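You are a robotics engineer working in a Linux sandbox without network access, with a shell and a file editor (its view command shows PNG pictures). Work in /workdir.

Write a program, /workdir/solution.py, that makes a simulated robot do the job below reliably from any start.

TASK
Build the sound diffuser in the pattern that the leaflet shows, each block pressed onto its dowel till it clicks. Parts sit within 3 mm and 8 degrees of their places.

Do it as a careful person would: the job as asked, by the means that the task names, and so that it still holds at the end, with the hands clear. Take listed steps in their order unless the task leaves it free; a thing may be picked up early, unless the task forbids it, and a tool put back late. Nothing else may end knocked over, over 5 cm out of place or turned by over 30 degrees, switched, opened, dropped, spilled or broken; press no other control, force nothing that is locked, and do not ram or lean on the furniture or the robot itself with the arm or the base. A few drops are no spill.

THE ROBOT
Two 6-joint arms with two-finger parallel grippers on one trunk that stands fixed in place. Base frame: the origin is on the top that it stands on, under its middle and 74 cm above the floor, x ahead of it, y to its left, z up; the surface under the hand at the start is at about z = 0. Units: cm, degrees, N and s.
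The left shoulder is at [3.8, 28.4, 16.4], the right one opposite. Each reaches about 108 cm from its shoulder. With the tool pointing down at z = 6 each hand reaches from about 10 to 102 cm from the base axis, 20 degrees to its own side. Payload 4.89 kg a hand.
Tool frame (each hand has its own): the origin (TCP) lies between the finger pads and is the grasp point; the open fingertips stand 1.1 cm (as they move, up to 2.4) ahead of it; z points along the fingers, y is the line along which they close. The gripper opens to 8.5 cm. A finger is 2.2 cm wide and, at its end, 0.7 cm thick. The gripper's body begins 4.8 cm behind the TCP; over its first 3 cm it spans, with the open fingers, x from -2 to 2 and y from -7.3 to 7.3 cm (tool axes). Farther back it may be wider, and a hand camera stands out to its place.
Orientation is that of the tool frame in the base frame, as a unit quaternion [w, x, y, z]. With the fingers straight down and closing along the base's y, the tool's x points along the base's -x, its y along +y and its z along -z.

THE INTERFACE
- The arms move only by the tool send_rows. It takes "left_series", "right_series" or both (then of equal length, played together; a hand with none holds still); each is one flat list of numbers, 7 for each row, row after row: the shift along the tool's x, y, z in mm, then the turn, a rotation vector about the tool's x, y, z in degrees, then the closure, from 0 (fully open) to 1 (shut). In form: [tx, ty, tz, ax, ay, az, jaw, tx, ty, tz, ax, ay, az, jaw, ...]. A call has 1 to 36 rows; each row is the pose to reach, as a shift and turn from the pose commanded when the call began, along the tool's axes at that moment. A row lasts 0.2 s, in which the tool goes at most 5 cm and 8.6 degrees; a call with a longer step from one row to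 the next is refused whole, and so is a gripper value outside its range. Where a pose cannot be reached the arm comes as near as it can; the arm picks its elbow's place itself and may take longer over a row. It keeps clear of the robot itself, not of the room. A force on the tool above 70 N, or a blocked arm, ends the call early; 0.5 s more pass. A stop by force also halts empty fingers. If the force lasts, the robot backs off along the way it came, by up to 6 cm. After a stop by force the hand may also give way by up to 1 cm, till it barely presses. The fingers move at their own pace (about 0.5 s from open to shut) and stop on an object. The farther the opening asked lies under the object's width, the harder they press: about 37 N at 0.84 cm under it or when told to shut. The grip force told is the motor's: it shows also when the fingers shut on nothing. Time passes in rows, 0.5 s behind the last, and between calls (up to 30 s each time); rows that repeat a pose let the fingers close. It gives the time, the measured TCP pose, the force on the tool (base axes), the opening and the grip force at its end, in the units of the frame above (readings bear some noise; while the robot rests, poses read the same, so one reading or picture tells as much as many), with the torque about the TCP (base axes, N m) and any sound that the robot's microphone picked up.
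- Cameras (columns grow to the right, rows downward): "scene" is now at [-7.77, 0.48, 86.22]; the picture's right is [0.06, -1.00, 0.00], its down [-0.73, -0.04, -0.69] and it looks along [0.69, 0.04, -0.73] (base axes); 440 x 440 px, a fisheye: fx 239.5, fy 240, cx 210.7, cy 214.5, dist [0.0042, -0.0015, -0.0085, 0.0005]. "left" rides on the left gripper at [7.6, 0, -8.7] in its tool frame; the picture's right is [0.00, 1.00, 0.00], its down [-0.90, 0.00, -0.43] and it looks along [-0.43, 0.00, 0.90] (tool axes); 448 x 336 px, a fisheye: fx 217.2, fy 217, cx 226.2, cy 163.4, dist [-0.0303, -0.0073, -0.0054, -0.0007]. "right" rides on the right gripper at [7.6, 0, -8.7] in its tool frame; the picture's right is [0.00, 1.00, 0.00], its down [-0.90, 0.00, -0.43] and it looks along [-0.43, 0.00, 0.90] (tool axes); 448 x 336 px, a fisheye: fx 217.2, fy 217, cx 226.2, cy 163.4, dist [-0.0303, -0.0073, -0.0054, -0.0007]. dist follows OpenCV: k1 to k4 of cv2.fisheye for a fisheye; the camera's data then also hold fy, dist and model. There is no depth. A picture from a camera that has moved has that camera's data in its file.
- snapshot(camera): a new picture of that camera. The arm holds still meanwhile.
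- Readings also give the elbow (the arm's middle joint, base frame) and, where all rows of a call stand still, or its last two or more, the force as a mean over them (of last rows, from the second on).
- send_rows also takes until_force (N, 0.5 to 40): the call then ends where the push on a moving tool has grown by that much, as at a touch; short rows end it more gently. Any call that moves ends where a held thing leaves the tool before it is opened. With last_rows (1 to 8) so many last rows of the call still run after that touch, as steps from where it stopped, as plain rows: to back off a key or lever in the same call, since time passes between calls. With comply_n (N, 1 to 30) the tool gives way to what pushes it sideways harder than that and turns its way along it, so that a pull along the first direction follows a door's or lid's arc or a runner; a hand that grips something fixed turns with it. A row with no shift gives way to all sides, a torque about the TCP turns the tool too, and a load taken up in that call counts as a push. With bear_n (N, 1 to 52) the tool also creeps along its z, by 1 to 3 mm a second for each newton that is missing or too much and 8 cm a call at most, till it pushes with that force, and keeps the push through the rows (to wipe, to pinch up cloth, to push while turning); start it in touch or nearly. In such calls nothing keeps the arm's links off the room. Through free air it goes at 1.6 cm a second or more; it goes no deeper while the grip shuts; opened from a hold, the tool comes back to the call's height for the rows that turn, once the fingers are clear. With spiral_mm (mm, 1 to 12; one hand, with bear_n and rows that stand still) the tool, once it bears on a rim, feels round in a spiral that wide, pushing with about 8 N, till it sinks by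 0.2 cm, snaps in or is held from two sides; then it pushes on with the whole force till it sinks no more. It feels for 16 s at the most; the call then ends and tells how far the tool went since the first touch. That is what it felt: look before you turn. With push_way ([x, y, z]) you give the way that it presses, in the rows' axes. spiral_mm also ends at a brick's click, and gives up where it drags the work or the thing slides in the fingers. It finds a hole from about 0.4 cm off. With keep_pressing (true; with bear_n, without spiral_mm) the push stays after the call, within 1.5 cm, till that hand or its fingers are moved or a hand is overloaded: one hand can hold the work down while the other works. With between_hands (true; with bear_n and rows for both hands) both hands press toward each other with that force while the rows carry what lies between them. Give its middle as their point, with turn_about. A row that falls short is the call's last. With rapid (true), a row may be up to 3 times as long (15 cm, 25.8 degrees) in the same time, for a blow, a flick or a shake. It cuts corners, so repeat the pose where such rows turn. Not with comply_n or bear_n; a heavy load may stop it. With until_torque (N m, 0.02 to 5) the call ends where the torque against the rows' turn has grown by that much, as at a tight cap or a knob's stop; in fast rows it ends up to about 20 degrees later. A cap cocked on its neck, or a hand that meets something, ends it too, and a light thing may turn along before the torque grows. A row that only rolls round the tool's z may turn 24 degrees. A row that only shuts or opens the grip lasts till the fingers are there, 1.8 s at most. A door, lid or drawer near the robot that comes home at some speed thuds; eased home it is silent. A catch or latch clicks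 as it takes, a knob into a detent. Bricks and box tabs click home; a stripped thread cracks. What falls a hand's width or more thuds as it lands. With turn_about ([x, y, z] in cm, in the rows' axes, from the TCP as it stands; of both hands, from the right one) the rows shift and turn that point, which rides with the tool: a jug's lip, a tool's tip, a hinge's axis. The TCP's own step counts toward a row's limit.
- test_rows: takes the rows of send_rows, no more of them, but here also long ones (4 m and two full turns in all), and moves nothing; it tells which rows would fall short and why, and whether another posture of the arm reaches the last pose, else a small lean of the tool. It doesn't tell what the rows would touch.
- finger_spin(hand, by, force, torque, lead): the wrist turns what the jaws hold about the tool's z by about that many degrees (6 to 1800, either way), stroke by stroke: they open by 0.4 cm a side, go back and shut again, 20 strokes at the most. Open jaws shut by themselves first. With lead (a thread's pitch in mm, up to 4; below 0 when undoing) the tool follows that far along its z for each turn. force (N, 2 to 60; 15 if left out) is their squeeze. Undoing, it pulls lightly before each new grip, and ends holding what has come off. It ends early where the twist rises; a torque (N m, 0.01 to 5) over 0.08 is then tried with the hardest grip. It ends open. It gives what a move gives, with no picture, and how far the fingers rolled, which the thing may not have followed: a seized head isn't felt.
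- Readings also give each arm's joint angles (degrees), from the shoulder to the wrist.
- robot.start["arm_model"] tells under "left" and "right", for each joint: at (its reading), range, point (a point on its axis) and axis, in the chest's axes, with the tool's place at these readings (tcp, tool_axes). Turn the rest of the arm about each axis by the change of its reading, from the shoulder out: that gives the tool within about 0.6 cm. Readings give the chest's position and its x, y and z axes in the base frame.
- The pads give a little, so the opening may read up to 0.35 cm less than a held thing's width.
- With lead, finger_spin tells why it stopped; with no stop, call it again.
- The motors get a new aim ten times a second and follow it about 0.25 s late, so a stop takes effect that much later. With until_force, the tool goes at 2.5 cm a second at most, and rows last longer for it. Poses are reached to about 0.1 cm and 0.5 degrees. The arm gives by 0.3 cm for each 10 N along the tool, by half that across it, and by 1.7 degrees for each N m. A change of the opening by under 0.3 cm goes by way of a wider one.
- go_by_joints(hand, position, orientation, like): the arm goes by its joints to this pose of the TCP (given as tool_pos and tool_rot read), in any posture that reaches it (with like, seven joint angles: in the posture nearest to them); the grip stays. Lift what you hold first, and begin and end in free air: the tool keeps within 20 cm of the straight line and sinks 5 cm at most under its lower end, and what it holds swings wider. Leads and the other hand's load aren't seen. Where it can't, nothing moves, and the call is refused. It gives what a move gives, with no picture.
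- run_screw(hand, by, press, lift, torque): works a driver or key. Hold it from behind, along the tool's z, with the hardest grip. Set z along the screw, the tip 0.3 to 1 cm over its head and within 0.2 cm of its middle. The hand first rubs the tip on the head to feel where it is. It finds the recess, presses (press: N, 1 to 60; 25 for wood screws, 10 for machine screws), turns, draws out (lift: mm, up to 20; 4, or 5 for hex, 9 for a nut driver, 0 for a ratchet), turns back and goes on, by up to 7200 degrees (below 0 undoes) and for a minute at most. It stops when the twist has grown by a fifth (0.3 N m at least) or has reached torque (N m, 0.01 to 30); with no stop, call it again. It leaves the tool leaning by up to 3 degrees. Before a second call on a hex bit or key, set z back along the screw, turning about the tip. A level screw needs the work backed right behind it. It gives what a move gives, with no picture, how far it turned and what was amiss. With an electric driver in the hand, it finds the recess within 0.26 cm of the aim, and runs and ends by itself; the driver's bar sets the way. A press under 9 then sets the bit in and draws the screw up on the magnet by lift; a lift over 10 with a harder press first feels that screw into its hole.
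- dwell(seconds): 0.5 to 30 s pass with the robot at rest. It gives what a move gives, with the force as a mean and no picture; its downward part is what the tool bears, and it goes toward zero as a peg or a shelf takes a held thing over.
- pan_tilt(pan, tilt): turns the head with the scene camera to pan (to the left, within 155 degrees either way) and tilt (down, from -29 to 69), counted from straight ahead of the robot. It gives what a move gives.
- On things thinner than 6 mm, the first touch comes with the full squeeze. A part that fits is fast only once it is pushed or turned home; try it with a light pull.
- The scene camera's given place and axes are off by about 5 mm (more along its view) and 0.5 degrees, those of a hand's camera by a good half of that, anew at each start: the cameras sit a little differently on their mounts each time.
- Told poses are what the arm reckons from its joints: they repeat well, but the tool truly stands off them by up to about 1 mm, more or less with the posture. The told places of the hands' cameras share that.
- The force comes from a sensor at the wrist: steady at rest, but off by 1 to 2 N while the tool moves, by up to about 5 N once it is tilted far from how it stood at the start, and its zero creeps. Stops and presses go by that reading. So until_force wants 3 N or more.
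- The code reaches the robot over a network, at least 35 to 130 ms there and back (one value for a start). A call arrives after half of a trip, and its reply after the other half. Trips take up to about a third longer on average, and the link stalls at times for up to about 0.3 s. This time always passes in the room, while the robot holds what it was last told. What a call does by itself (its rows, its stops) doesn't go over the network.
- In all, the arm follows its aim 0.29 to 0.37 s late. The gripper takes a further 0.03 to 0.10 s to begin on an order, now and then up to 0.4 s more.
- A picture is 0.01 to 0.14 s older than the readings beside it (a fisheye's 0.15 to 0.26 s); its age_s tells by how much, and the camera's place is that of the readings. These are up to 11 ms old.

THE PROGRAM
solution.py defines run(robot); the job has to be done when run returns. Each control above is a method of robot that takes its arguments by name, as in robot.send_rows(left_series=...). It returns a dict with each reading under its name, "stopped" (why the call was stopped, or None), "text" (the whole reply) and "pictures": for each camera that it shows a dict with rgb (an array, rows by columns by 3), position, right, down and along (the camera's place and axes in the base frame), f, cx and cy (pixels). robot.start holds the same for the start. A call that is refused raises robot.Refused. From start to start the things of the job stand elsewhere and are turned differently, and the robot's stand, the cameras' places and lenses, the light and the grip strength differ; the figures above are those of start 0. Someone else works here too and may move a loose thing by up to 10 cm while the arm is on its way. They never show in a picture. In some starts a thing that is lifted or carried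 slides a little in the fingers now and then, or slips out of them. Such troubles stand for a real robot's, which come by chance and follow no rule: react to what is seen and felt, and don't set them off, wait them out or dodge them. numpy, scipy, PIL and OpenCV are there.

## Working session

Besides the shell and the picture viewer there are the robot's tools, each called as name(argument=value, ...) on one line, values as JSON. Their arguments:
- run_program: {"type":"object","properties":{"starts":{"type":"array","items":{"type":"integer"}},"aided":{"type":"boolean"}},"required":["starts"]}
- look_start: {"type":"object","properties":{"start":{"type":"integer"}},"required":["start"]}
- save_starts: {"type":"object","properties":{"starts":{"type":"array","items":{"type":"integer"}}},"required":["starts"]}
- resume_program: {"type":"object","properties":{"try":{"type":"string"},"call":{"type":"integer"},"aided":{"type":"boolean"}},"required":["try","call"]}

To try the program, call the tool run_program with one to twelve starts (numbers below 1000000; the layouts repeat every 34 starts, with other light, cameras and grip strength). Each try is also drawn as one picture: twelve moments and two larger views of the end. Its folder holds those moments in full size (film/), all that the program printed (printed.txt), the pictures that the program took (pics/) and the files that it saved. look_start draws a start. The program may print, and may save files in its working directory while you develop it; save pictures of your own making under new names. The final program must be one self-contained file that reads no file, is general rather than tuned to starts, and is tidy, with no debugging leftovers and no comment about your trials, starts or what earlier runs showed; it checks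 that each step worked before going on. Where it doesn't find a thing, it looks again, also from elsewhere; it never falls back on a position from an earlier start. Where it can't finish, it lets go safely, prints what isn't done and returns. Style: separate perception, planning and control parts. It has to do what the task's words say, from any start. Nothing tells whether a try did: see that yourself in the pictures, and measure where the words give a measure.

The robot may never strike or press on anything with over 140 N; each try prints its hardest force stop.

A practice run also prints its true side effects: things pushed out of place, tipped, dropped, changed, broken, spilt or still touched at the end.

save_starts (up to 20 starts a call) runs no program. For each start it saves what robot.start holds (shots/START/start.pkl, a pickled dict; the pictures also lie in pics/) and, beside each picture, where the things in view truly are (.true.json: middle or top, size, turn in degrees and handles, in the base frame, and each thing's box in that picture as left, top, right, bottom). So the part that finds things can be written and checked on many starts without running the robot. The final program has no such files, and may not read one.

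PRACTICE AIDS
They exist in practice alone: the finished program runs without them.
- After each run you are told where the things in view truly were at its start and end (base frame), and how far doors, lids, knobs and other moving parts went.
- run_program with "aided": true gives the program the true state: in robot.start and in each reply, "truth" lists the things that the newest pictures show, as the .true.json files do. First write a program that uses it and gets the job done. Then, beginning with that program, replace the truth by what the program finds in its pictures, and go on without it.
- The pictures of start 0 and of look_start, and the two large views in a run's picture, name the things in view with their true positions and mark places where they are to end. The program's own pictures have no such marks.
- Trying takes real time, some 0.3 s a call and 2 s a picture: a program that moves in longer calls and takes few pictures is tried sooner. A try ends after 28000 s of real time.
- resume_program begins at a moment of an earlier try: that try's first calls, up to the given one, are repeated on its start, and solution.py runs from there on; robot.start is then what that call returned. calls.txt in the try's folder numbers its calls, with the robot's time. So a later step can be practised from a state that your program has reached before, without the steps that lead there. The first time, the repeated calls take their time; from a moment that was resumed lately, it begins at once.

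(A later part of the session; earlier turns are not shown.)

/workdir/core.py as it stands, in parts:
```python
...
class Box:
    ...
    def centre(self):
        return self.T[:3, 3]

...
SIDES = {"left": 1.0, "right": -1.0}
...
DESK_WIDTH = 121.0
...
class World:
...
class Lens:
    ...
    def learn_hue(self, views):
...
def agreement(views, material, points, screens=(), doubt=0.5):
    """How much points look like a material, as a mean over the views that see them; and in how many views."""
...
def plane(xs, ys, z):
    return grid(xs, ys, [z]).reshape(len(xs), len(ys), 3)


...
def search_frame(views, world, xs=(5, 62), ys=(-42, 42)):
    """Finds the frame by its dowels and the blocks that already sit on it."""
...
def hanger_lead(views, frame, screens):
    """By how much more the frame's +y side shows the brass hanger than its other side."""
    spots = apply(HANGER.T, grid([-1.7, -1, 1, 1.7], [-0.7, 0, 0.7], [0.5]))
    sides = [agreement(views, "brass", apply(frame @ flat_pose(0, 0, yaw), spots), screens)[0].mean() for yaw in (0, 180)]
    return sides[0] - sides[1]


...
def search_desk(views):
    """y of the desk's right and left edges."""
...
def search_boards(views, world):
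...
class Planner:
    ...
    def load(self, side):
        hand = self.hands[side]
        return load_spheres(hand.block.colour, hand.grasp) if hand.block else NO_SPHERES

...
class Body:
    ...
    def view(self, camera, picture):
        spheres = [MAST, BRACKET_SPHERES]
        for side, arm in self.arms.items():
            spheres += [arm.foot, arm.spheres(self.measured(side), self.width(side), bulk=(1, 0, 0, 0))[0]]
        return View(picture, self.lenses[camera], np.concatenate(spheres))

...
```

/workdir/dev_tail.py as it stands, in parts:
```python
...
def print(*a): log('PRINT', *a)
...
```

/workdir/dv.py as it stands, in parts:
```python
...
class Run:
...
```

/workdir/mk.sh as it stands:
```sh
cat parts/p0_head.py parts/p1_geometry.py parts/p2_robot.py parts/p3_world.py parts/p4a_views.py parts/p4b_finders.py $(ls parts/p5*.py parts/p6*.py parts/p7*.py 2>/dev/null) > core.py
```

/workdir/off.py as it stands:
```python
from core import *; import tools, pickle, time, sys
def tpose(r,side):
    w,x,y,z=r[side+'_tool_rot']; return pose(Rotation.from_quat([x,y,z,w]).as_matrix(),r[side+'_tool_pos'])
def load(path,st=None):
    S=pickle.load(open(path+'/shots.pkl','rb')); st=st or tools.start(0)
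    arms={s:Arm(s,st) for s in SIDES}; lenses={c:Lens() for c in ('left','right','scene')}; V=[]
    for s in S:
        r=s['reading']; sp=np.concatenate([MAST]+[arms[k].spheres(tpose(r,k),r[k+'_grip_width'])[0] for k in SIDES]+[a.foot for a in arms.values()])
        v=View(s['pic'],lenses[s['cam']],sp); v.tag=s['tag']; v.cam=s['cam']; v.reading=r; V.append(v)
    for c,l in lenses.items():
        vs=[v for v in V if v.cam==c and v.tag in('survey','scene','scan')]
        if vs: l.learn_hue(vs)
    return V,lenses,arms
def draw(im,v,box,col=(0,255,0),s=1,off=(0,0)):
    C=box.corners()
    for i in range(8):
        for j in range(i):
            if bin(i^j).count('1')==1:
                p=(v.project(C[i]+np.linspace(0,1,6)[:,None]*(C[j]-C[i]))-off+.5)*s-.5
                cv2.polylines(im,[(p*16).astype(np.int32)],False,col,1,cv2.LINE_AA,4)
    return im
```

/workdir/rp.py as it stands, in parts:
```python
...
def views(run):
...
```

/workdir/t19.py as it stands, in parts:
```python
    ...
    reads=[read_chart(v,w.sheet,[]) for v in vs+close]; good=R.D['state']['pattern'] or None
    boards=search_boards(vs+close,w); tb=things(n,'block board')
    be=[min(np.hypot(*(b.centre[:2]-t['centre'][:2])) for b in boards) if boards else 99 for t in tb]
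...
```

```bash
cd /workdir; sed -n 1720,2110p solution.py
```

```text
                    return Move(side, legs, tools[i])
        return None


# ======================================================================================
# Control
# ======================================================================================
class Setback(Exception):
    """A step didn't work out; the job looks again and plans anew."""


class Stuck(Exception):
    """The job can't go on."""


def paced(start, leg, stride):
    """One pose for each row along a leg: at most `stride` cm or its like in degrees, and eased at both ends."""
    path = [start, *leg]
    lengths = np.cumsum([0] + [max(d, a / 1.65, 1e-6) for d, a in map(gap, path, path[1:])])
    if lengths[-1] < 1e-3:
        return []
    pace = np.ones(int(np.ceil(lengths[-1] / stride)) + 1)
    pace[[0, -1]] = 0.5
    marks = np.cumsum(pace) / pace.sum() * lengths[-1]
    after = np.minimum(np.searchsorted(lengths, marks), len(path) - 1)
    return [blend(path[i - 1], path[i], (mark - lengths[i - 1]) / (lengths[i] - lengths[i - 1])) for mark, i in zip(marks, after)]


class Body:
    """Moves the arms and takes the pictures."""

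    def __init__(self, robot):
        self.robot, self.reading = robot, robot.start
        self.arms = {side: Arm(side, robot.start) for side in SIDES}
        self.hands = {side: Hand(self.measured(side)) for side in SIDES}
        self.lenses = {camera: Lens() for camera in (*SIDES, "scene")}
        self.jaws = dict.fromkeys(SIDES, 0.0)
        self.clicked = False  # whether the last that was heard of a catch is that it took
        self.pops = []  # where the hand was when a catch was heard to let go

    def measured(self, side):
        w, x, y, z = self.reading[side + "_tool_rot"]
        return pose(Rotation.from_quat([x, y, z, w]).as_matrix(), self.reading[side + "_tool_pos"])

    def joints(self, side):
        """The angles of the six joints that move."""
        return np.delete(self.reading[side + "_joint angles"], 2)

    def width(self, side):
        return self.reading[side + "_grip_width"]

    def holds_block(self, side):
        return self.jaws[side] == 1 and abs(self.width(side) - WIDTH) < 0.4

    def send(self, side, poses, **options):
        """One call of rows; tells whether it ran to its end."""
        hand = self.hands[side]
        rows = []
        for T in poses:
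            step = inverse(hand.T) @ T
            rows += [*(10 * step[:3, 3]), *rotvec(step[:3, :3]), self.jaws[side]]
        try:
            self.reading = self.robot.send_rows(**{side + "_series": [float(value) for value in rows]}, **options)
        except self.robot.Refused as refusal:
            raise Setback(f"a move was refused: {refusal}")
        self.listen(side)
        stopped = self.reading["stopped"]
        hand.T = self.measured(side) if stopped or "bear_n" in options else poses[-1]
        return not stopped

    def listen(self, side):
        for sound in re.findall("snap|pop", str(self.reading.get("heard"))):
            self.clicked = sound == "snap"
            if not self.clicked:
                self.pops.append(self.measured(side)[:3, 3])

    def follow(self, side, legs, stride=4.6, **options):
        """Runs along legs of poses; tells whether the hand got to their end."""
        poses = [self.hands[side].T]
        for leg in legs:
            poses += paced(poses[-1], leg, stride)
        poses = poses[1:] + poses[-1:]
        while poses:
            count = 1
            while count < min(36, len(poses)) and gap(self.hands[side].T, poses[count])[1] < 100:
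                count += 1
            if not self.send(side, poses[:count], **options):
                return False
            poses = poses[count:]
        return True

    def travel(self, side, legs, stride=4.6):
        """Runs along legs through free air."""
        arrived = self.follow(side, legs, stride)
        hand = self.hands[side]
        distance, angle = gap(self.measured(side), hand.T)
        if distance > 0.15 or angle > 0.8:
            hand.T = self.measured(side)
        if not arrived or distance > 1.5 or angle > 5:
            raise Setback(f"the {side} hand didn't arrive: {self.reading['stopped']}")

    def set_joints(self, side, q):
        """Goes by the joints to these angles."""
        T = self.arms[side].forward(np.array([q]))[0]
        try:
            self.reading = self.robot.go_by_joints(hand=side, position=T[:3, 3].tolist(), like=np.insert(q, 2, 0).tolist(),
                                                   orientation=np.roll(Rotation.from_matrix(T[:3, :3]).as_quat(), 1).tolist())
        except self.robot.Refused as refusal:
            raise Setback(f"a move was refused: {refusal}")
        self.hands[side].T = self.measured(side)
        if np.abs(self.joints(side) - q).max() > 20:
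            raise Setback(f"the {side} arm didn't take its posture")

    def feel(self, side, poses, force, stride=0.5):
        """Runs slowly along poses; tells whether the hand met that force on the way."""
        return not self.follow(side, [poses], stride, until_force=force)

    def bear_down(self, side, poses, force, **options):
        down = [float(value) for value in -Z @ self.hands[side].T[:3, :3]]
        self.send(side, poses, bear_n=force, push_way=down, **options)

    def search_hole(self, side):
        """Feels round for the dowel with the held block, and presses it on."""
        self.bear_down(side, [self.hands[side].T] * 5, 12, spiral_mm=4)

    def wipe(self, side, slide):
        """Slides the hand on the level, with a light push down."""
        T = self.hands[side].T
        self.bear_down(side, [T] * 4 + paced(T, [shifted(T, slide)], 0.55), 6)

    def relax(self, side):
        """Takes the push off the hand, which stays where it is."""
        self.send(side, [self.measured(side)] * 2)

    def grip(self, side, opening):
        self.jaws[side] = 1 - opening / FULL_OPENING
        self.send(side, [self.hands[side].T])
        self.hands[side].opening = WIDTH if self.holds_block(side) else max(opening, self.width(side))

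    def turn_head(self, pan, tilt_down):
        self.reading = self.robot.pan_tilt(pan=pan, tilt=tilt_down)

    def view(self, camera, picture):
        spheres = [MAST, BRACKET_SPHERES]
        for side, arm in self.arms.items():
            spheres += [arm.foot, arm.spheres(self.measured(side), self.width(side), bulk=(1, 0, 0, 0))[0]]
        return View(picture, self.lenses[camera], np.concatenate(spheres))

    def look(self, camera):
        return self.view(camera, self.robot.snapshot(camera=camera)["pictures"][camera])


def make_way(body, planner, move):
    """Parks the other arm where it leaves room for all of a move; tells whether it does so then."""
    idle, needed = other(move.side), planner.swept(move)
    in_the_way = sphere_gap(planner.body_spheres(idle), needed) < ARM_GAP
    if in_the_way or not planner.is_parked(idle):
        legs = planner.parking(idle, needed)
        if legs:
            body.travel(idle, legs)
    return sphere_gap(planner.body_spheres(idle), needed) >= ARM_GAP


def untangle(body, planner, side):
    """Parks an arm that the other one may have boxed in, and then that one."""
    legs = planner.parking(side, alone=True)
    if legs and make_way(body, planner, Move(side, legs)):
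        body.travel(side, legs)
    body.travel(other(side), planner.parking(other(side)) or [])


def go(body, planner, move):
    """Runs the route of a move, once the other arm has made way."""
    is_free = make_way(body, planner, move)
    try:
        if not is_free:
            untangle(body, planner, other(move.side))
            raise Setback(f"the {other(move.side)} arm can't make way")
        body.travel(move.side, move.legs)
    except Setback:
        planner.failures.append((move.side, move.ready if move.goal is None else move.goal))
        raise


# ======================================================================================
# The job: looking about
# ======================================================================================
SURVEY_SPOTS = ((58, 54), (40, 54), (22, 54), (22, 31), (40, 31), (58, 31), (44, 9), (22, 9))  # on the left half
HOLE_CONTRAST = 0.2
SURE_SUPPORT = 0.65


class Scout:
    """Decides where to look, and keeps the world model in step with the pictures."""

    def __init__(self, body, planner, world):
        self.body, self.planner, self.world = body, planner, world
        self.lost_near = []  # places from where blocks went missing, still to be looked at
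        self.lost_at = []  # all such places
        self.unfound = 0  # blocks that the last thorough search didn't turn up

    def held(self):
        return [Block(hand.block.colour, hand.T @ inverse(hand.grasp)) for hand in self.body.hands.values() if hand.block]

    def missing(self, colour):
        known = [block.colour for block in self.world.loose + self.held() if not block.unproven]
        return EACH - known.count(colour) - list(self.world.placed.values()).count(colour)

    def look_at(self, point, distance, count=1, **wishes):
        """Up to `count` pictures of a point, each from elsewhere."""
        views = []
        for _ in range(count + 2):
            move = self.planner.viewpoint(np.array(point, float), distance, unlike=views, **wishes)
            if not move:
                break
            try:
                go(self.body, self.planner, move)
            except Setback:
                continue
            views.append(self.body.look(move.side))
            if len(views) == count:
                break
        return views

    def sweep(self, distance=44):
        """Pictures of the whole desk."""
        views = []
        for (side, sign), (x, y) in itertools.product(SIDES.items(), SURVEY_SPOTS):
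            views += (self.look_at((x, sign * y, 0), distance, sides=[side]) or self.look_at((x, sign * y, 0), distance)
                      or self.look_at((x, sign * y, TRAVEL_HEIGHT), distance - TRAVEL_HEIGHT))
        return views

    def learn_hues(self, views):
        for lens in self.body.lenses.values():
            lens.learn_hue([view for view in views if view.lens is lens])

    def check_shoulders(self):
        """Finds the tall blocks that a shoulder could sweep away, before either arm turns."""
        body, planner = self.body, self.planner
        views = [body.view(camera, picture) for camera, picture in body.reading.get("pictures", {}).items()]
        for side, hand in body.hands.items():
            for q in planner.unfolding(side, body.joints(side)):
                body.set_joints(side, q)
            with contextlib.suppress(Setback):
                body.travel(side, [straight(hand.T, shifted(hand.T, max(0, 38 - hand.T[2, 3]) * Z))])
        for side, arm in body.arms.items():
            for shape in ((18, 58, 40, 90, 0), (-3, 82, 52, 90, 0), PARKED[0]):
                goal = arm.forward(np.array([(planner.joints(side)[0], *shape)]))[0]
                legs = planner.route(side, goal, beside=planner.body_spheres(other(side)))
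                with contextlib.suppress(Setback):
                    body.travel(side, legs or [])
                if legs and shape is not PARKED[0]:
                    views.append(body.look(side))
        body.turn_head(0, 62)
        views.append(body.look("scene"))
        self.learn_hues(views)
        for colour in ("blue", "black"):
            self.world.loose += search_blocks(views, self.world, colour, planner.fixtures(), ((3, 34), (-70, 70)))
        planner.hold_yaw = False

    def survey(self):
        """Finds all the things of the job and reads the leaflet."""
        world = self.world
        self.check_shoulders()
        for distance in (44, 50, 46):
            views = self.sweep(distance)
            self.learn_hues(views)
            world.desk, world.sheet = search_desk(views), search_sheet(views)
            frame = search_frame(views, world)
            if world.sheet is not None and frame.support > 0.2:
                break
        else:
            raise Stuck("the frame or the leaflet isn't to be seen")
        world.frame = frame.T
        views = self.calibrate(views)
        world.boards = search_boards(views, world)
        world.loose = []
        self.add_blocks(views)
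        self.read_pattern(views)

    def calibrate(self, views):
        """Learns from pictures of the frame how the hand cameras sit; gives the pictures that still show it truly."""
        world = self.world
        for _ in range(3):
            close = [view for side in SIDES for view in self.look_at(apply(world.frame, 2 * Z), 25, 3, sides=[side])]
            latest = search_frame(close[-2:] or views, world)
            moved = latest.support > 0.2 and gap(latest.T, world.frame)[0] > 1.5
            frame = None if moved else calibrate_lenses(views + close, world)
            if frame is not None:
                world.frame = frame @ flat_pose(0, 0, 0 if hanger_lead(views + close, frame, world.loose) > 0 else 180)
                return views + close
            views = self.sweep()
            world.frame = search_frame(views, world).T
        raise Stuck("the frame isn't to be seen well")

    def read_pattern(self, views):
        """Reads the leaflet till three pictures agree."""
        world = self.world
        chart, readings = apply(world.sheet, (*CHART_AT, 1.0)), []
        for distance in (30, 24, 36, None):
            readings += filter(None, (read_chart(view, world.sheet, world.loose) for view in views))
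            likeliest_reading = max(readings, key=readings.count, default=None)
            if readings.count(likeliest_reading) >= (3 if distance else 1):
                world.pattern = likeliest_reading
                return
            views = self.look_at(chart, distance, 2, way=world.sheet[:3, 2] + 0.3 * Z, spread=15) if distance else []
        raise Stuck("the leaflet's pattern can't be read")

    def add_blocks(self, views, near=None, radius=0.0):
        """Adds the missing blocks that these pictures show, all over the desk or near a point."""
        region = {} if near is None else {"region": [(middle - radius, middle + radius) for middle in near[:2]]}
        for colour in ("orange", "blue", "black", "cream"):
            if views and self.missing(colour) > 0:
                self.world.loose += search_blocks(views, self.world, colour, self.planner.fixtures(), **region)

    def examine_doubtful(self):
        """Takes a close look at blocks that the pictures leave in doubt, and drops those that are too many."""
        world = self.world
        for block in sorted(world.loose, key=lambda block: block.support):
            if not block.examined and (block.support < SURE_SUPPORT or self.missing(block.colour) < 0):
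                views = self.look_at(block.centre, 26, 2, but=block)
                block.examined, block.unproven = True, block.support < SURE_SUPPORT
                if views:
                    world.loose.remove(block)
                    region = [(middle - 10, middle + 10) for middle in block.centre[:2]]
                    for found in search_blocks(views, world, block.colour, self.planner.fixtures(), region):
                        found.examined, found.moves = True, block.moves
                        world.loose.append(found)
        for block in sorted(world.loose, key=lambda block: block.support):
            if self.missing(block.colour) < 0 and not block.unproven:
                world.loose.remove(block)

    def doubt_all(self):
        """Has the blocks that are due, and all that may be in their way, looked at anew."""
        due = [block for block in self.world.loose if block.colour == self.world.due()]
        for block in due + self.planner.hindrances(due):
            block.examined, block.support = False, 0.0
        self.unfound = 0

    def find_blocks(self):
        """Looks for the blocks that are missing: near where they were, all over the desk, then in its hidden corners."""
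        def lacking():
            self.examine_doubtful()
            return sum(self.missing(colour) for colour in COLOURS)

        views = []
        while self.lost_near:
            point = self.lost_near.pop() * (1, 1, 0) + 3 * Z
            if lacking() > self.unfound:
                views = self.look_at(point, 36, 3)
                self.confirm_frame(views)
                self.add_blocks(views, point, 24)
        world = self.world
        if lacking() > self.unfound or not any(block.colour == world.due() for block in world.loose):
            views += self.sweep(46)
            self.confirm_frame(views)
            world.boards = search_boards(views, world)
            self.add_blocks(views)
            spots = grid(np.arange(5, 76, 3), np.arange(world.desk[0] + 2, world.desk[1] - 2, 3), [2.5])
            spots = spots[np.min([box.distance(spots) for box in world.screens() + world.leaflet_boxes()], axis=0) > 1.5]
            for _ in range(14):
                if not lacking():
                    break
                seen = sum(view.sees(spots, world.screens()) * (30 / np.linalg.norm(spots - view.eye, axis=1)) ** 2 for view in views)
                spot = spots[np.argmin(seen)]
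                spots = spots[np.linalg.norm(spots - spot, axis=1) > 9]
                close = self.look_at(spot, 32)
                views += close
                self.add_blocks(close, spot, 20)
        self.unfound = lacking()

    def confirm_frame(self, views):
        """Finds the frame anew if the nearest of these pictures shows its place, but not the frame."""
        world = self.world
        for view in best_views(views, apply(world.frame, 3 * Z), [], 1):
            if view.sees(world.frame_boxes()[0].corners()).mean() > 0.7 and track_frame(view, world, self.held()) is None:
                self.find_frame()

    def find_frame(self):
        world = self.world
        middle = world.frame[:3, 3]
        views = self.look_at(middle + 4 * Z, 40, 2)
        fit = search_frame(views, world, *[(c - 16, c + 16) for c in middle[:2]])
        if fit.support < 0.5:
            fit = search_frame(self.sweep(46), world)
        if fit.support < 0.35:
            raise Setback("the frame isn't to be seen")
        world.frame = fit.T

    def lose(self, block):
        self.world.loose.remove(block)
```

```bash
cd /workdir; sed -n 2110,2470p solution.py
```

```text
        self.world.loose.remove(block)
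        self.lost_near.append(block.centre)
        self.lost_at.append(block.centre)

    def keeps_turning_up(self, block):
        """Whether a block was missed at its place, and found there again, so often that one picture can't refute it."""
        return sum(np.linalg.norm(block.centre - place) < 0.8 for place in self.lost_at) >= 2

    def review(self, view, but=None):
        """Forgets the blocks that a picture shows to be gone from their places."""
        for block in list(self.world.loose):
            screens = self.world.screens(block) + self.held()
            if block is not but and not self.keeps_turning_up(block) and seems_gone(view, block, screens):
                self.lose(block)

    def track_block(self, block, view):
        """Refines a block's pose and ends from a close picture."""
        world = self.world
        self.review(view, block)
        screens = world.screens(block)
        supports = screens + world.boards + world.frame_boxes()
        fit = refit_block([view], block.colour, block.T, screens, supports)
        unmoved = fit_block([view], block.colour, block.T, screens, (0.4, 0.3, 0.25), 0.7)
        if unmoved.support > fit.support and gap(unmoved.T, block.T)[0] < 0.3:
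            fit = unmoved
        if fit.support > 0.5 and could_rest(Block(block.colour, fit.T), world, screens):
            joint = fit_block([view] + block.views[:3], block.colour, fit.T, screens, (0.4, 0.3, 0.25), 0.7)
            agreed = joint.support > fit.support - 0.2 and gap(joint.T, fit.T)[0] < 0.5
            same_axis = fit.T[:3, 2] @ block.T[:3, 2] > 0.8
            block.T, block.views = (joint.T, [view] + block.views) if agreed else (fit.T, [view])
            block.T, block.ends_known, block.unproven = settled(block, world), block.ends_known and same_axis, False
        elif not (shows_edges(view, block, screens) or self.keeps_turning_up(block)):
            self.lose(block)
            raise Setback(f"the {block.colour} block isn't where it was")
        if not block.ends_known and block.T[2, 2] < -0.5:
            block.turn_ends()
        for end in (1, -1):
            contrast = hole_contrast(view, block, end, screens)
            if contrast is not None:
                if (contrast > HOLE_CONTRAST) == (end == 1):
                    block.turn_ends()
                block.ends_known = True
                break

    def seek_hole(self, block):
        """Looks at an end of a lying block, to see whether that is the one with the hole."""
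        block.ends_sought = True
        middle = apply(self.world.frame, 0 * Z)
        for end in sorted((1, -1), key=lambda end: -end * block.T[:3, 2] @ (unit(middle - block.centre) + 3 * Z)):
            normal = end * block.T[:3, 2]
            point = block.centre + (block.half[2] + 0.6) * normal
            if not block.ends_known and normal[2] > -0.25:
                for view in self.look_at(point, 19, way=normal + 0.85 * Z, spread=8, but=block):
                    self.track_block(block, view)

    def track_held(self, side, view):
        """Measures how the block sits in the fingers."""
        hand, tool = self.body.hands[side], self.body.measured(side)
        fit = fit_held(view, hand.block.colour, tool @ inverse(hand.grasp))
        if fit.support > 0.35:
            hand.grasp = inverse(fit.T) @ tool


# ======================================================================================
# The job: building
# ======================================================================================
MOST_STEPS = 220
MOST_DELIVERIES = 14


class Builder:
    def __init__(self, robot):
        self.world, self.body = World(), Body(robot)
        self.planner = Planner(self.body.arms, self.body.hands, self.world)
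        self.scout = Scout(self.body, self.planner, self.world)
        self.misses = 0  # of the held block at the dowel
        self.deliveries = 0  # tries at getting the held block anywhere
        self.fresh_looks = 0  # at the whole desk, since a block last clicked home
        self.loosened = 0  # blocks that popped off their catch, and couldn't be pressed home again

    def build(self):
        for _ in range(MOST_STEPS):
            try:
                side = self.busy_hand()
                if not self.world.pattern:
                    self.scout.survey()
                elif side:
                    self.deliver(side)
                elif self.body.pops:
                    self.press_again()
                elif self.world.due():
                    self.fetch()
                else:
                    return
            except Setback as setback:
                print("Trying again:", setback)
        raise Stuck("too many tries")

    def busy_hand(self):
        """The hand that holds a block, if any; one that has lost its block is opened."""
        for side, hand in self.body.hands.items():
            if hand.block and self.body.holds_block(side):
                return side
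            if hand.block:
                print(f"The {hand.block.colour} block has slipped out of the {side} hand.")
                self.scout.lost_near.append(apply(hand.T @ inverse(hand.grasp), 0 * Z))
                hand.block = None
                self.body.travel(side, [straight(hand.T, shifted(hand.T, max(0, 20 - hand.T[2, 3]) * Z))])
                self.body.grip(side, FULL_OPENING)
        return None

    def is_ready(self, move):
        distance, angle = gap(self.body.hands[move.side].T, move.ready)
        return distance < 3.5 and angle < 12

    def fetch(self):
        """Goes to the next block, looks at it and takes it."""
        scout, planner = self.scout, self.planner
        scout.find_blocks()
        move = planner.next_pick()
        if not move:
            self.fresh_looks += 1
            if self.fresh_looks > 2:
                raise Stuck(f"no {self.world.due()} block can be found or reached")
            scout.doubt_all()
            planner.failures.clear()
            return
        block = move.block
        if block.turns_left() == 1 and not (block.ends_known or block.ends_sought):
            scout.seek_hole(block)
            return
        go(self.body, planner, move)
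        scout.track_block(block, self.body.look(move.side))
        if not scout.lost_near:
            move = planner.next_pick()
            if move and move.block is block and self.is_ready(move):
                (self.take if move.slide is None else self.drag)(move)

    def drag(self, move):
        """Slides a block along under the shut fingertips, and has it looked at anew."""
        body, side, block = self.body, move.side, move.block
        self.planner.drags += 1
        go(body, self.planner, move)
        body.grip(side, 0)
        if not body.feel(side, [shifted(move.goal, Z)], 6) and body.feel(side, [shifted(move.goal, -1.5 * Z)], 4, 0.25):
            body.wipe(side, move.slide)
            block.T, block.views = shifted(block.T, move.slide / 2), []
        else:
            self.planner.failures.append((side, move.goal))
        block.examined, block.support = False, 0.0
        body.relax(side)
        self.withdraw(side, backed(body.hands[side].T, 7))

    def take(self, move):
        body, planner, side, block = self.body, self.planner, move.side, move.block
        hand = body.hands[side]
        go(body, planner, move)
        body.grip(side, move.opening)
        arrived = not body.feel(side, [move.goal], 6) and gap(body.measured(side), move.goal)[0] < 0.5
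        if arrived:
            body.grip(side, 0)
        if not body.holds_block(side):
            planner.failures.append((side, move.goal))
            body.grip(side, min(FULL_OPENING, max(move.opening, body.width(side) + 0.8)))
            self.withdraw(side, move.ready)
            self.scout.lose(block)
            raise Setback(f"the {block.colour} block wasn't grasped")
        self.world.loose.remove(block)
        hand.block, hand.grasp = block, squared(inverse(block.T) @ move.goal)
        self.misses = self.deliveries = 0
        cell = self.cell_under(block)
        if cell and self.holds_fast(side):
            self.leave_on(side, cell)
            return
        body.travel(side, [move.lift], 2.5)
        self.scout.track_held(side, body.look(side))

    def withdraw(self, side, to):
        """Draws the empty hand back, and opens it."""
        self.body.travel(side, [straight(self.body.hands[side].T, to)], 2.5)
        self.body.grip(side, FULL_OPENING)

    def cell_under(self, block):
        """The free cell of its own colour on which a block sits home, if any."""
        return next((cell for cell in self.world.free_cells(block.colour) if block.turns_left() == 0
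                     and gap(self.world.frame @ seat(cell, block.colour), block.T)[0] < 0.4), None)

    def holds_fast(self, side):
        """Tries the held block with a light pull."""
        body = self.body
        body.relax(side)
        seated = body.hands[side].T
        fast = body.feel(side, [shifted(seated, 0.9 * Z)], 4.5, 0.15) and body.holds_block(side)
        if fast:
            body.follow(side, [[seated]], 0.3)
        return fast

    def deliver(self, side):
        """Takes the held block to its dowel, or else to a free spot."""
        body, planner, scout, world = self.body, self.planner, self.scout, self.world
        hand = body.hands[side]
        self.deliveries += 1
        if self.deliveries > MOST_DELIVERIES:
            self.let_go(side)
            return
        move = hand.block.colour == world.due() and self.misses < 4 and planner.seating(side)
        if not move:
            self.set_down(side)
            return
        go(body, planner, move)
        view = body.look(side)
        scout.track_held(side, view)
        scout.review(view)
        frame = track_frame(view, world, scout.held())
        if frame is None:
            planner.failures.append((side, move.goal))
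            scout.find_frame()
            raise Setback("the frame wasn't where it had been")
        world.frame = frame
        move = planner.seating(side)
        if move and self.is_ready(move):
            self.press_on(move)

    def press_on(self, move):
        """Lowers the held block between its neighbours, and presses it onto the dowel till it clicks."""
        body, side = self.body, move.side
        hand = body.hands[side]

        def height():
            return body.measured(side)[2, 3] - move.goal[2, 3]

        path = self.planner.descent(move)
        over = shifted(path[0], (move.ready[2, 3] - path[0][2, 3]) * Z)
        body.clicked = False
        body.travel(side, [straight(hand.T, over)], 1.5)
        if not body.feel(side, path, 6, 0.35):
            body.feel(side, [shifted(move.goal, -0.7 * Z)], 12, 0.15)
        before = np.inf if self.misses else 2.5  # one that stands on a neighbour is first looked at again
        while not body.clicked and body.holds_block(side) and 0.5 < height() < before - 0.5:
            before = height()
            body.search_hole(side)
        if not body.clicked and body.holds_block(side) and height() < 0.5:
            body.feel(side, [shifted(hand.T, -0.9 * Z)], 18, 0.15)
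        if body.holds_block(side) and (body.clicked or (height() < 0.5 and self.holds_fast(side))):
            self.leave_on(side, move.cell)
            return
        self.misses += 1
        if self.misses > 1:
            self.planner.failures.append((side, move.goal))
        body.travel(side, [straight(hand.T, shifted(hand.T, (move.ready[2, 3] - hand.T[2, 3]) * Z))], 1.0)
        if body.holds_block(side):
            raise Setback("the block didn't click home")

    def leave_on(self, side, cell):
        """Lets go of a block that has clicked home; if it pops off its catch meanwhile, it is pressed on anew."""
        body, hand = self.body, self.body.hands[side]
        self.world.placed[cell], hand.block = hand.block.colour, None
        self.fresh_looks = self.planner.drags = 0
        for tries_left in (2, 1, 0):
            earlier = len(body.pops)
            body.relax(side)
            body.grip(side, RELEASE_OPENING)
            if len(body.pops) == earlier or not tries_left:
                break
            print(f"The block at {cell} has popped off its catch.")
            body.grip(side, 0)
            body.feel(side, [shifted(hand.T, -0.9 * Z)], 18, 0.15)
            if body.clicked:
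                body.pops.pop()
        self.withdraw(side, shifted(hand.T, max(5, TRAVEL_HEIGHT + 2.5 - hand.T[2, 3]) * Z))

    def press_again(self):
        """Presses on the blocks round the place where one popped off its catch, till it clicks again."""
        body, planner = self.body, self.planner
        place, body.clicked = body.pops[0], False
        for box in sorted(self.world.placed_boxes(), key=lambda box: box.distance(place)):
            move = not body.clicked and planner.pressing(box)
            if move:
                go(body, planner, move)
                body.grip(move.side, 0)
                if not body.feel(move.side, [move.goal], 6):
                    body.feel(move.side, [shifted(move.goal, -1.5 * Z)], 14, 0.15)
                body.relax(move.side)
                self.withdraw(move.side, move.ready)
        del body.pops[0]
        self.loosened += not body.clicked

    def set_down(self, side):
        """Puts the held block down on a free spot, and lets go of it once the desk bears it."""
        body, planner, scout = self.body, self.planner, self.scout
        hand = body.hands[side]
        for looked in (False, True):
            move = planner.set_down(side)
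            if not move:
                self.let_go(side)
                raise Setback("there was no way to a free spot")
            go(body, planner, move)
            if not looked:
                view = body.look(side)
                scout.track_held(side, view)
                scout.review(view)
        borne = body.feel(side, [shifted(move.goal, -1.6 * Z)], 4, 0.25)
        if not body.holds_block(side):
            return
        if not borne or body.measured(side)[2, 3] > move.goal[2, 3] + 1.5:
            planner.failures.append((side, move.goal))
            body.travel(side, [straight(hand.T, move.ready)], 1.5)
            raise Setback("the spot isn't as it looked")
        block, hand.block = hand.block, None
        block.T, block.views, block.moves = hand.T @ inverse(hand.grasp), [], block.moves + 1
        block.T = settled(block, self.world)
        self.world.loose.append(block)
        body.relax(side)
        body.grip(side, 7.0)
        self.withdraw(side, backed(hand.T, 9))

    def let_go(self, side):
        """Lowers the held block where it is, till something bears it, and lets go of it."""
        body, hand = self.body, self.body.hands[side]
        body.feel(side, [shifted(hand.T, -hand.T[2, 3] * Z)], 4)
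        self.planner.failures += [(side, hand.T)] * 2
        self.scout.lost_near.append(hand.T[:3, 3])
        hand.block = None
        body.relax(side)
        body.grip(side, RELEASE_OPENING)
        self.withdraw(side, shifted(hand.T, TRAVEL_HEIGHT * Z))

    def finish(self):
        """Lets go of what is still held, takes the hands away, and tells what isn't done."""
        for attempt in range(6):
            try:
                side = self.busy_hand()
                if side:
                    (self.set_down if attempt < 3 else self.let_go)(side)
                    continue
                for side in SIDES:
                    legs = self.planner.parking(side)
                    if legs and not self.planner.is_parked(side):
                        self.body.travel(side, legs)
                break
            except Setback as trouble:
                print("While clearing the hands:", trouble)
        bare = [cell for cell in CELLS if cell not in self.world.placed]
        loosened = self.loosened + len(self.body.pops)
        if bare:
            print(f"Not done: the dowels at (row, column) {bare} have no block.")
        if loosened:
            print(f"Not done: {loosened} of the blocks popped off the catch, and weren't heard to click home again.")
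        if not bare and not loosened:
            print("All twelve blocks have clicked home.")


def run(robot):
    builder = Builder(robot)
    try:
        builder.build()
    except (Setback, Stuck) as reason:
        print("Stopping:", reason)
    builder.finish()
```

```bash
cd /workdir; for f in parts/p*.py; do echo "$f: $(tail -c 30 $f | od -c | tail -3 | head -2 | tr -d '\n' | tail -c 60)"; done; cat t64.py; cat rp.py
```

```text
parts/p0_head.py: 0020   o   r   t       R   o   t   a   t   i   o   n  \n  \n
parts/p1_geometry.py: 0020   r   a   d   i   i   ]   ,       -   1   )  \n  \n  \n
parts/p2_robot.py: 0020       b   l   o   c   k   '   s       a   x   e   s  \n
parts/p3_world.py: 0020   ]       +       [   B   R   A   C   K   E   T   ]  \n
parts/p4a_views.py: 0020   o   r   t   ,       c   o   u   n   t   )  \n  \n  \n
parts/p4b_finders.py: 0020           r   e   t   u   r   n       b   e   s   t  \n
parts/p5_planning.py: 0020   r   e   t   u   r   n       N   o   n   e  \n  \n  \n
parts/p6_control.py: 0020                           r   a   i   s   e  \n  \n  \n
parts/p7_task.py: 0020   l   d   e   r   .   f   i   n   i   s   h   (   )  \n
import os; os.environ['OMP_NUM_THREADS']='1'; os.environ['OPENBLAS_NUM_THREADS']='1'
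from rp import *
import dv, core, inspect, time, multiprocessing as mp
src = inspect.getsource(core.search_sheet).replace('def search_sheet', 'def ss')
src = src[:src.index('        if any(read_chart')].replace('    for _ in range(3):', '    out = []\n    for _ in range(3):') + '        out.append((scores.max(), sheet))\n    return out\n'
exec(src)
def truth(n):
    for d in sorted(glob.glob('shots/*/pics/*.true.json')):
        if int(d.split('/')[1]) % 34 == n % 34:
            t = json.load(open(d)); t = t if isinstance(t, list) else t.get('things', t)
            for x in t:
                if x['name'] == 'diffuser leaflet': return x
def job(name):
    if os.path.exists(f'runs/{name}/dev.pkl'):
        R = dv.Run(name); vs = [R.view(i) for i in range(0, 24)]
        k = next(i for i,v in enumerate(vs) if v.cam=='scene'); vs = vs[k+1:k+17]
    else:
        k = int(sorted(glob.glob(f'runs/{name}/pics/*_scene.png'))[1].split('/')[-1][:3])
        vs = [v for v in views(name).values() if v.n > k][:16]
        for c in SIDES: g = [v for v in vs if v.cam == c]; g[0].lens.learn_hue(g)
    t = time.process_time(); out = ss(vs); t = time.process_time() - t
    x = truth(int(name.split('start')[1])); T = out[0][1]
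    err = apply(T, (0, SHEET_SIZE[1] / 2, 0))[:2] - x['centre'][:2]
    return name, out[0][0], max(o[0] for o in out[1:]), *err, heading(T[:3, 0]) - x['yaw'], sum(read_chart(v, T, []) is not None for v in vs), t
if __name__ == '__main__':
    print(truth(35))
    names = [d.split('/')[1] for d in sorted(glob.glob('runs/03[3-9]*') + glob.glob('runs/04[2-9]*'))]
    with mp.Pool(2) as P: res = P.map(job, names)
    A = np.array([r[1:] for r in res], float); np.set_printoptions(precision=3)
    print(len(A), 'mean', A.mean(0), '\nsd', A.std(0), '\nmin', A.min(0), '\nmax', A.max(0))
    for i in np.argsort(A[:, 0] - A[:, 1])[:8]: print(res[i][0], A[i])
    for i in np.argsort(-np.hypot(*(A[:, 2:4] - A[:, 2:4].mean(0)).T))[:5]: print(res[i][0], A[i])
"""rebuild views from a final run's pics"""
from core import *; import tools, json, glob
from off import draw
np.set_printoptions(precision=2, suppress=True, linewidth=200)
ST=tools.start(0); ARMS={k:Arm(k,ST) for k in SIDES}
CAMR=np.array([[0,1,0],[-0.9026,0,-0.4305],[-0.4305,0,0.9026]])
def views(run):
    L={c:Lens() for c in ('left','right','scene')}; V={}
    for f in sorted(glob.glob(f'runs/{run}/pics/*.png')):
        n,c=f.split('/')[-1][:-4].split('_')
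        if c=='scene': continue
        p=json.load(open(f[:-4]+'.json')); p['rgb']=cv2.imread(f)[...,::-1]
        R=Rotation.from_matrix(np.array([p['right'],p['down'],p['along']]).T@CAMR).as_matrix(); T=pose(R,np.array(p['position'])-R@CAMERA_AT)
        sp=np.concatenate([MAST,BRACKET_SPHERES,ARMS[c].spheres(T,8.5,(1,0,0,0))[0]]+[a.foot for a in ARMS.values()])
        v=View(p,L[c],sp); v.T=T; v.cam=c; v.n=int(n); V[int(n),c]=v
    for c in SIDES: L[c].learn_hue([v for v in V.values() if v.cam==c and 18<v.n<60])
    return V
```

```bash
cd /workdir; for f in p2_robot p3_world p4b_finders; do printf '\n\n' >> parts/$f.py; done; sh mk.sh; diff core.py solution.py; python3 - <<'E'
import json,glob
t=json.load(open(sorted(glob.glob('shots/0/pics/*.true.json'))[0]))
t=t if isinstance(t,list) else t.get('things',t)
for x in t:
    if 'block board' in x['name'] or 'frame' in x['name']: print(x)
E
cat > t65.py <<'E'
import os; os.environ['OMP_NUM_THREADS']='1'; os.environ['OPENBLAS_NUM_THREADS']='1'
from rp import *
import dv, core, time, pickle, multiprocessing as mp
def truths(n, name):
    out = {}
    for d in sorted(glob.glob('shots/*/pics/*.true.json')):
        if int(d.split('/')[1]) % 34 == n % 34:
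            t = json.load(open(d)); t = t if isinstance(t, list) else t.get('things', t)
            for x in t:
                if x['name'] == name: out[tuple(np.round(x['centre'][:2]))] = x
    return list(out.values())
def job(name):
    n = int(name.split('start')[1])
    if os.path.exists(f'runs/{name}/dev.pkl'):
        R = dv.Run(name); vs = [R.view(i) for i in range(0, 30)]
        k = next(i for i,v in enumerate(vs) if v.cam=='scene'); vs = vs[k+1:k+23]
    else:
        k = int(sorted(glob.glob(f'runs/{name}/pics/*_scene.png'))[1].split('/')[-1][:3])
        vs = [v for v in views(name).values() if v.n > k][:22]
        for c in SIDES: g = [v for v in vs[:16] if v.cam == c]; g[0].lens.learn_hue(g)
    w = World(); w.desk = search_desk(vs[:16])
    ys = np.arange(-90, 90, 0.5)
    wood = np.median(agreement(vs[:16], "desk", plane(np.arange(10, 70, 1.5), ys, 0), doubt=0.05)[0], 0)
    rise, span = np.correlate(wood, np.repeat([-1, 1], 12), "same"), int(DESK_WIDTH / 0.5)
    m = rise[:-span] - rise[span:]; far = np.abs(np.arange(len(m)) - m.argmax()) > 16
    f = search_frame(vs[:16], w); w.frame = f.T
    lead = hanger_lead(vs, f.T, [])
    w.boards = search_boards(vs, w)
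    tb = truths(n, 'block board')
    errs = [min([np.linalg.norm(b.centre[:2] - x['centre'][:2]) for b in w.boards], default=99) for x in tb]
    return name, n % 34, w.desk[0], m.max(), m[far].max(), f.support, lead, len(w.boards), max(errs, default=0)
if __name__ == '__main__':
    names = [d.split('/')[1] for d in sorted(glob.glob('runs/03[3-9]*') + glob.glob('runs/04[2-9]*'))]
    with mp.Pool(2) as P: res = P.map(job, names)
    pickle.dump(res, open('t65.pkl', 'wb'))
    A = np.array([r[1:] for r in res], float); np.set_printoptions(precision=2)
    print(len(A), 'layout right best rival support lead nboards err')
    med = {l: np.median(A[A[:, 0] == l, 1]) for l in set(A[:, 0])}
    for title, key in (('desk dev', -np.abs(A[:, 1] - [med[l] for l in A[:, 0]])), ('desk margin', A[:, 2] - A[:, 3]), ('support', A[:, 4]), ('lead', A[:, 5]), ('boards', -A[:, 7])):
        print(title)
        for i in np.argsort(key)[:6]: print('  ', res[i][0], A[i], med[A[i, 0]])
E
timeout 570 python3 t65.py
```

```text
311,312d310
< 
< 
433,434d430
< 
< 
1139,1140d1134
< 
< 
{'name': 'diffuser frame', 'centre': [22.1, 1.7, 1.6], 'size': [21.2, 19.6, 3.2], 'yaw': 27.0, 'tilt': 0, 'foot_top_z': [0.0, 3.2], 'box': [30, -65, 193, 67]}
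{'name': 'block board', 'centre': [33.5, 32.5, 0.6], 'size': [28.0, 31.0, 1.1], 'yaw': -90.0, 'tilt': 0, 'foot_top_z': [0.0, 1.1], 'box': [204, -55, 404, 112]}
{'name': 'block board', 'centre': [33.5, -28.5, 0.6], 'size': [28.0, 31.0, 1.1], 'yaw': -90.0, 'tilt': 0, 'foot_top_z': [0.0, 1.1], 'box': [-2, -37, 117, 127]}
116 layout right best rival support lead nboards err
desk dev
   045_start724 [ 10.   -54.    19.48   1.95   0.87   0.65   2.     0.51] -53.0
   039_start609 [ 31.   -54.    14.15   2.37   0.67   0.51   2.     0.5 ] -53.0
   042_start612 [  0.   -59.    17.21   2.52   0.78   0.63   2.     0.71] -58.25
   033_start137 [  1.   -68.    20.26   3.27   0.82   0.6    2.     0.32] -68.5
   038_start172 [  2.   -68.    20.82   5.77   0.7    0.66   2.     0.  ] -68.5
   033_start135 [ 33.   -63.    18.58   4.53   0.9    0.82   2.     0.5 ] -63.5
desk margin
   046_start35 [  1.   -68.5    9.87   2.07   0.47   0.53   2.     0.22] -68.5
   045_start35 [  1.   -68.5   10.04   1.99   0.47   0.59   2.     0.22] -68.5
   035_start159 [ 23.   -73.5   19.53   8.62   0.81   0.61   2.     0.22] -73.5
   039_start601 [ 23.   -73.5   21.38   9.86   0.8    0.65   2.     0.5 ] -73.5
   039_start611 [ 33.   -64.    16.97   5.25   0.63   0.73   2.     0.63] -63.5
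   039_start609 [ 31.   -54.    14.15   2.37   0.67   0.51   2.     0.5 ] -53.0
support
   045_start126 [ 24.   -53.5   20.06   2.56   0.45   0.72   2.     0.71] -53.5
   045_start35 [  1.   -68.5   10.04   1.99   0.47   0.59   2.     0.22] -68.5
   046_start35 [  1.   -68.5    9.87   2.07   0.47   0.53   2.     0.22] -68.5
   042_start622 [ 10.   -53.    19.86   2.13   0.49   0.61   2.     0.61] -53.0
   047_start643 [ 31.   -53.5   19.07   1.24   0.5    0.46   2.     0.5 ] -53.0
   039_start608 [ 30.   -53.    19.98   2.59   0.52   0.55   2.     0.5 ] -53.0
lead
   047_start643 [ 31.   -53.5   19.07   1.24   0.5    0.46   2.     0.5 ] -53.0
   039_start609 [ 31.   -54.    14.15   2.37   0.67   0.51   2.     0.5 ] -53.0
   045_start726 [ 12.   -63.    17.95   3.2    0.65   0.53   2.     0.3 ] -63.0
   046_start35 [  1.   -68.5    9.87   2.07   0.47   0.53   2.     0.22] -68.5
   035_start163 [ 27.   -63.5   18.96   1.73   0.9    0.55   2.     0.  ] -63.5
   039_start608 [ 30.   -53.    19.98   2.59   0.52   0.55   2.     0.5 ] -53.0
boards
   046_start629 [ 17.   -59.    18.02   5.82   0.66   0.73   2.     1.  ] -58.5
   047_start641 [ 29.   -62.5   18.15   0.73   0.72   0.68   2.     1.  ] -63.0
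   047_start635 [ 23.   -73.5   20.06   8.01   0.54   0.65   2.     0.81] -73.5
   039_start607 [ 29.   -63.    17.76   0.9    0.68   0.77   2.     0.71] -63.0
   047_start642 [ 30.   -53.5   19.52   4.52   0.74   0.73   2.     0.71] -53.0
   042_start613 [  1.   -68.5   19.81   2.34   0.6    0.65   2.     0.71] -68.5
```

```bash
cd /workdir; cp core.py solution.py; python3 -m py_compile solution.py && echo ok; grep -nE "open\(|pickle|truth|\.save|imwrite" solution.py
```

```text
ok
```

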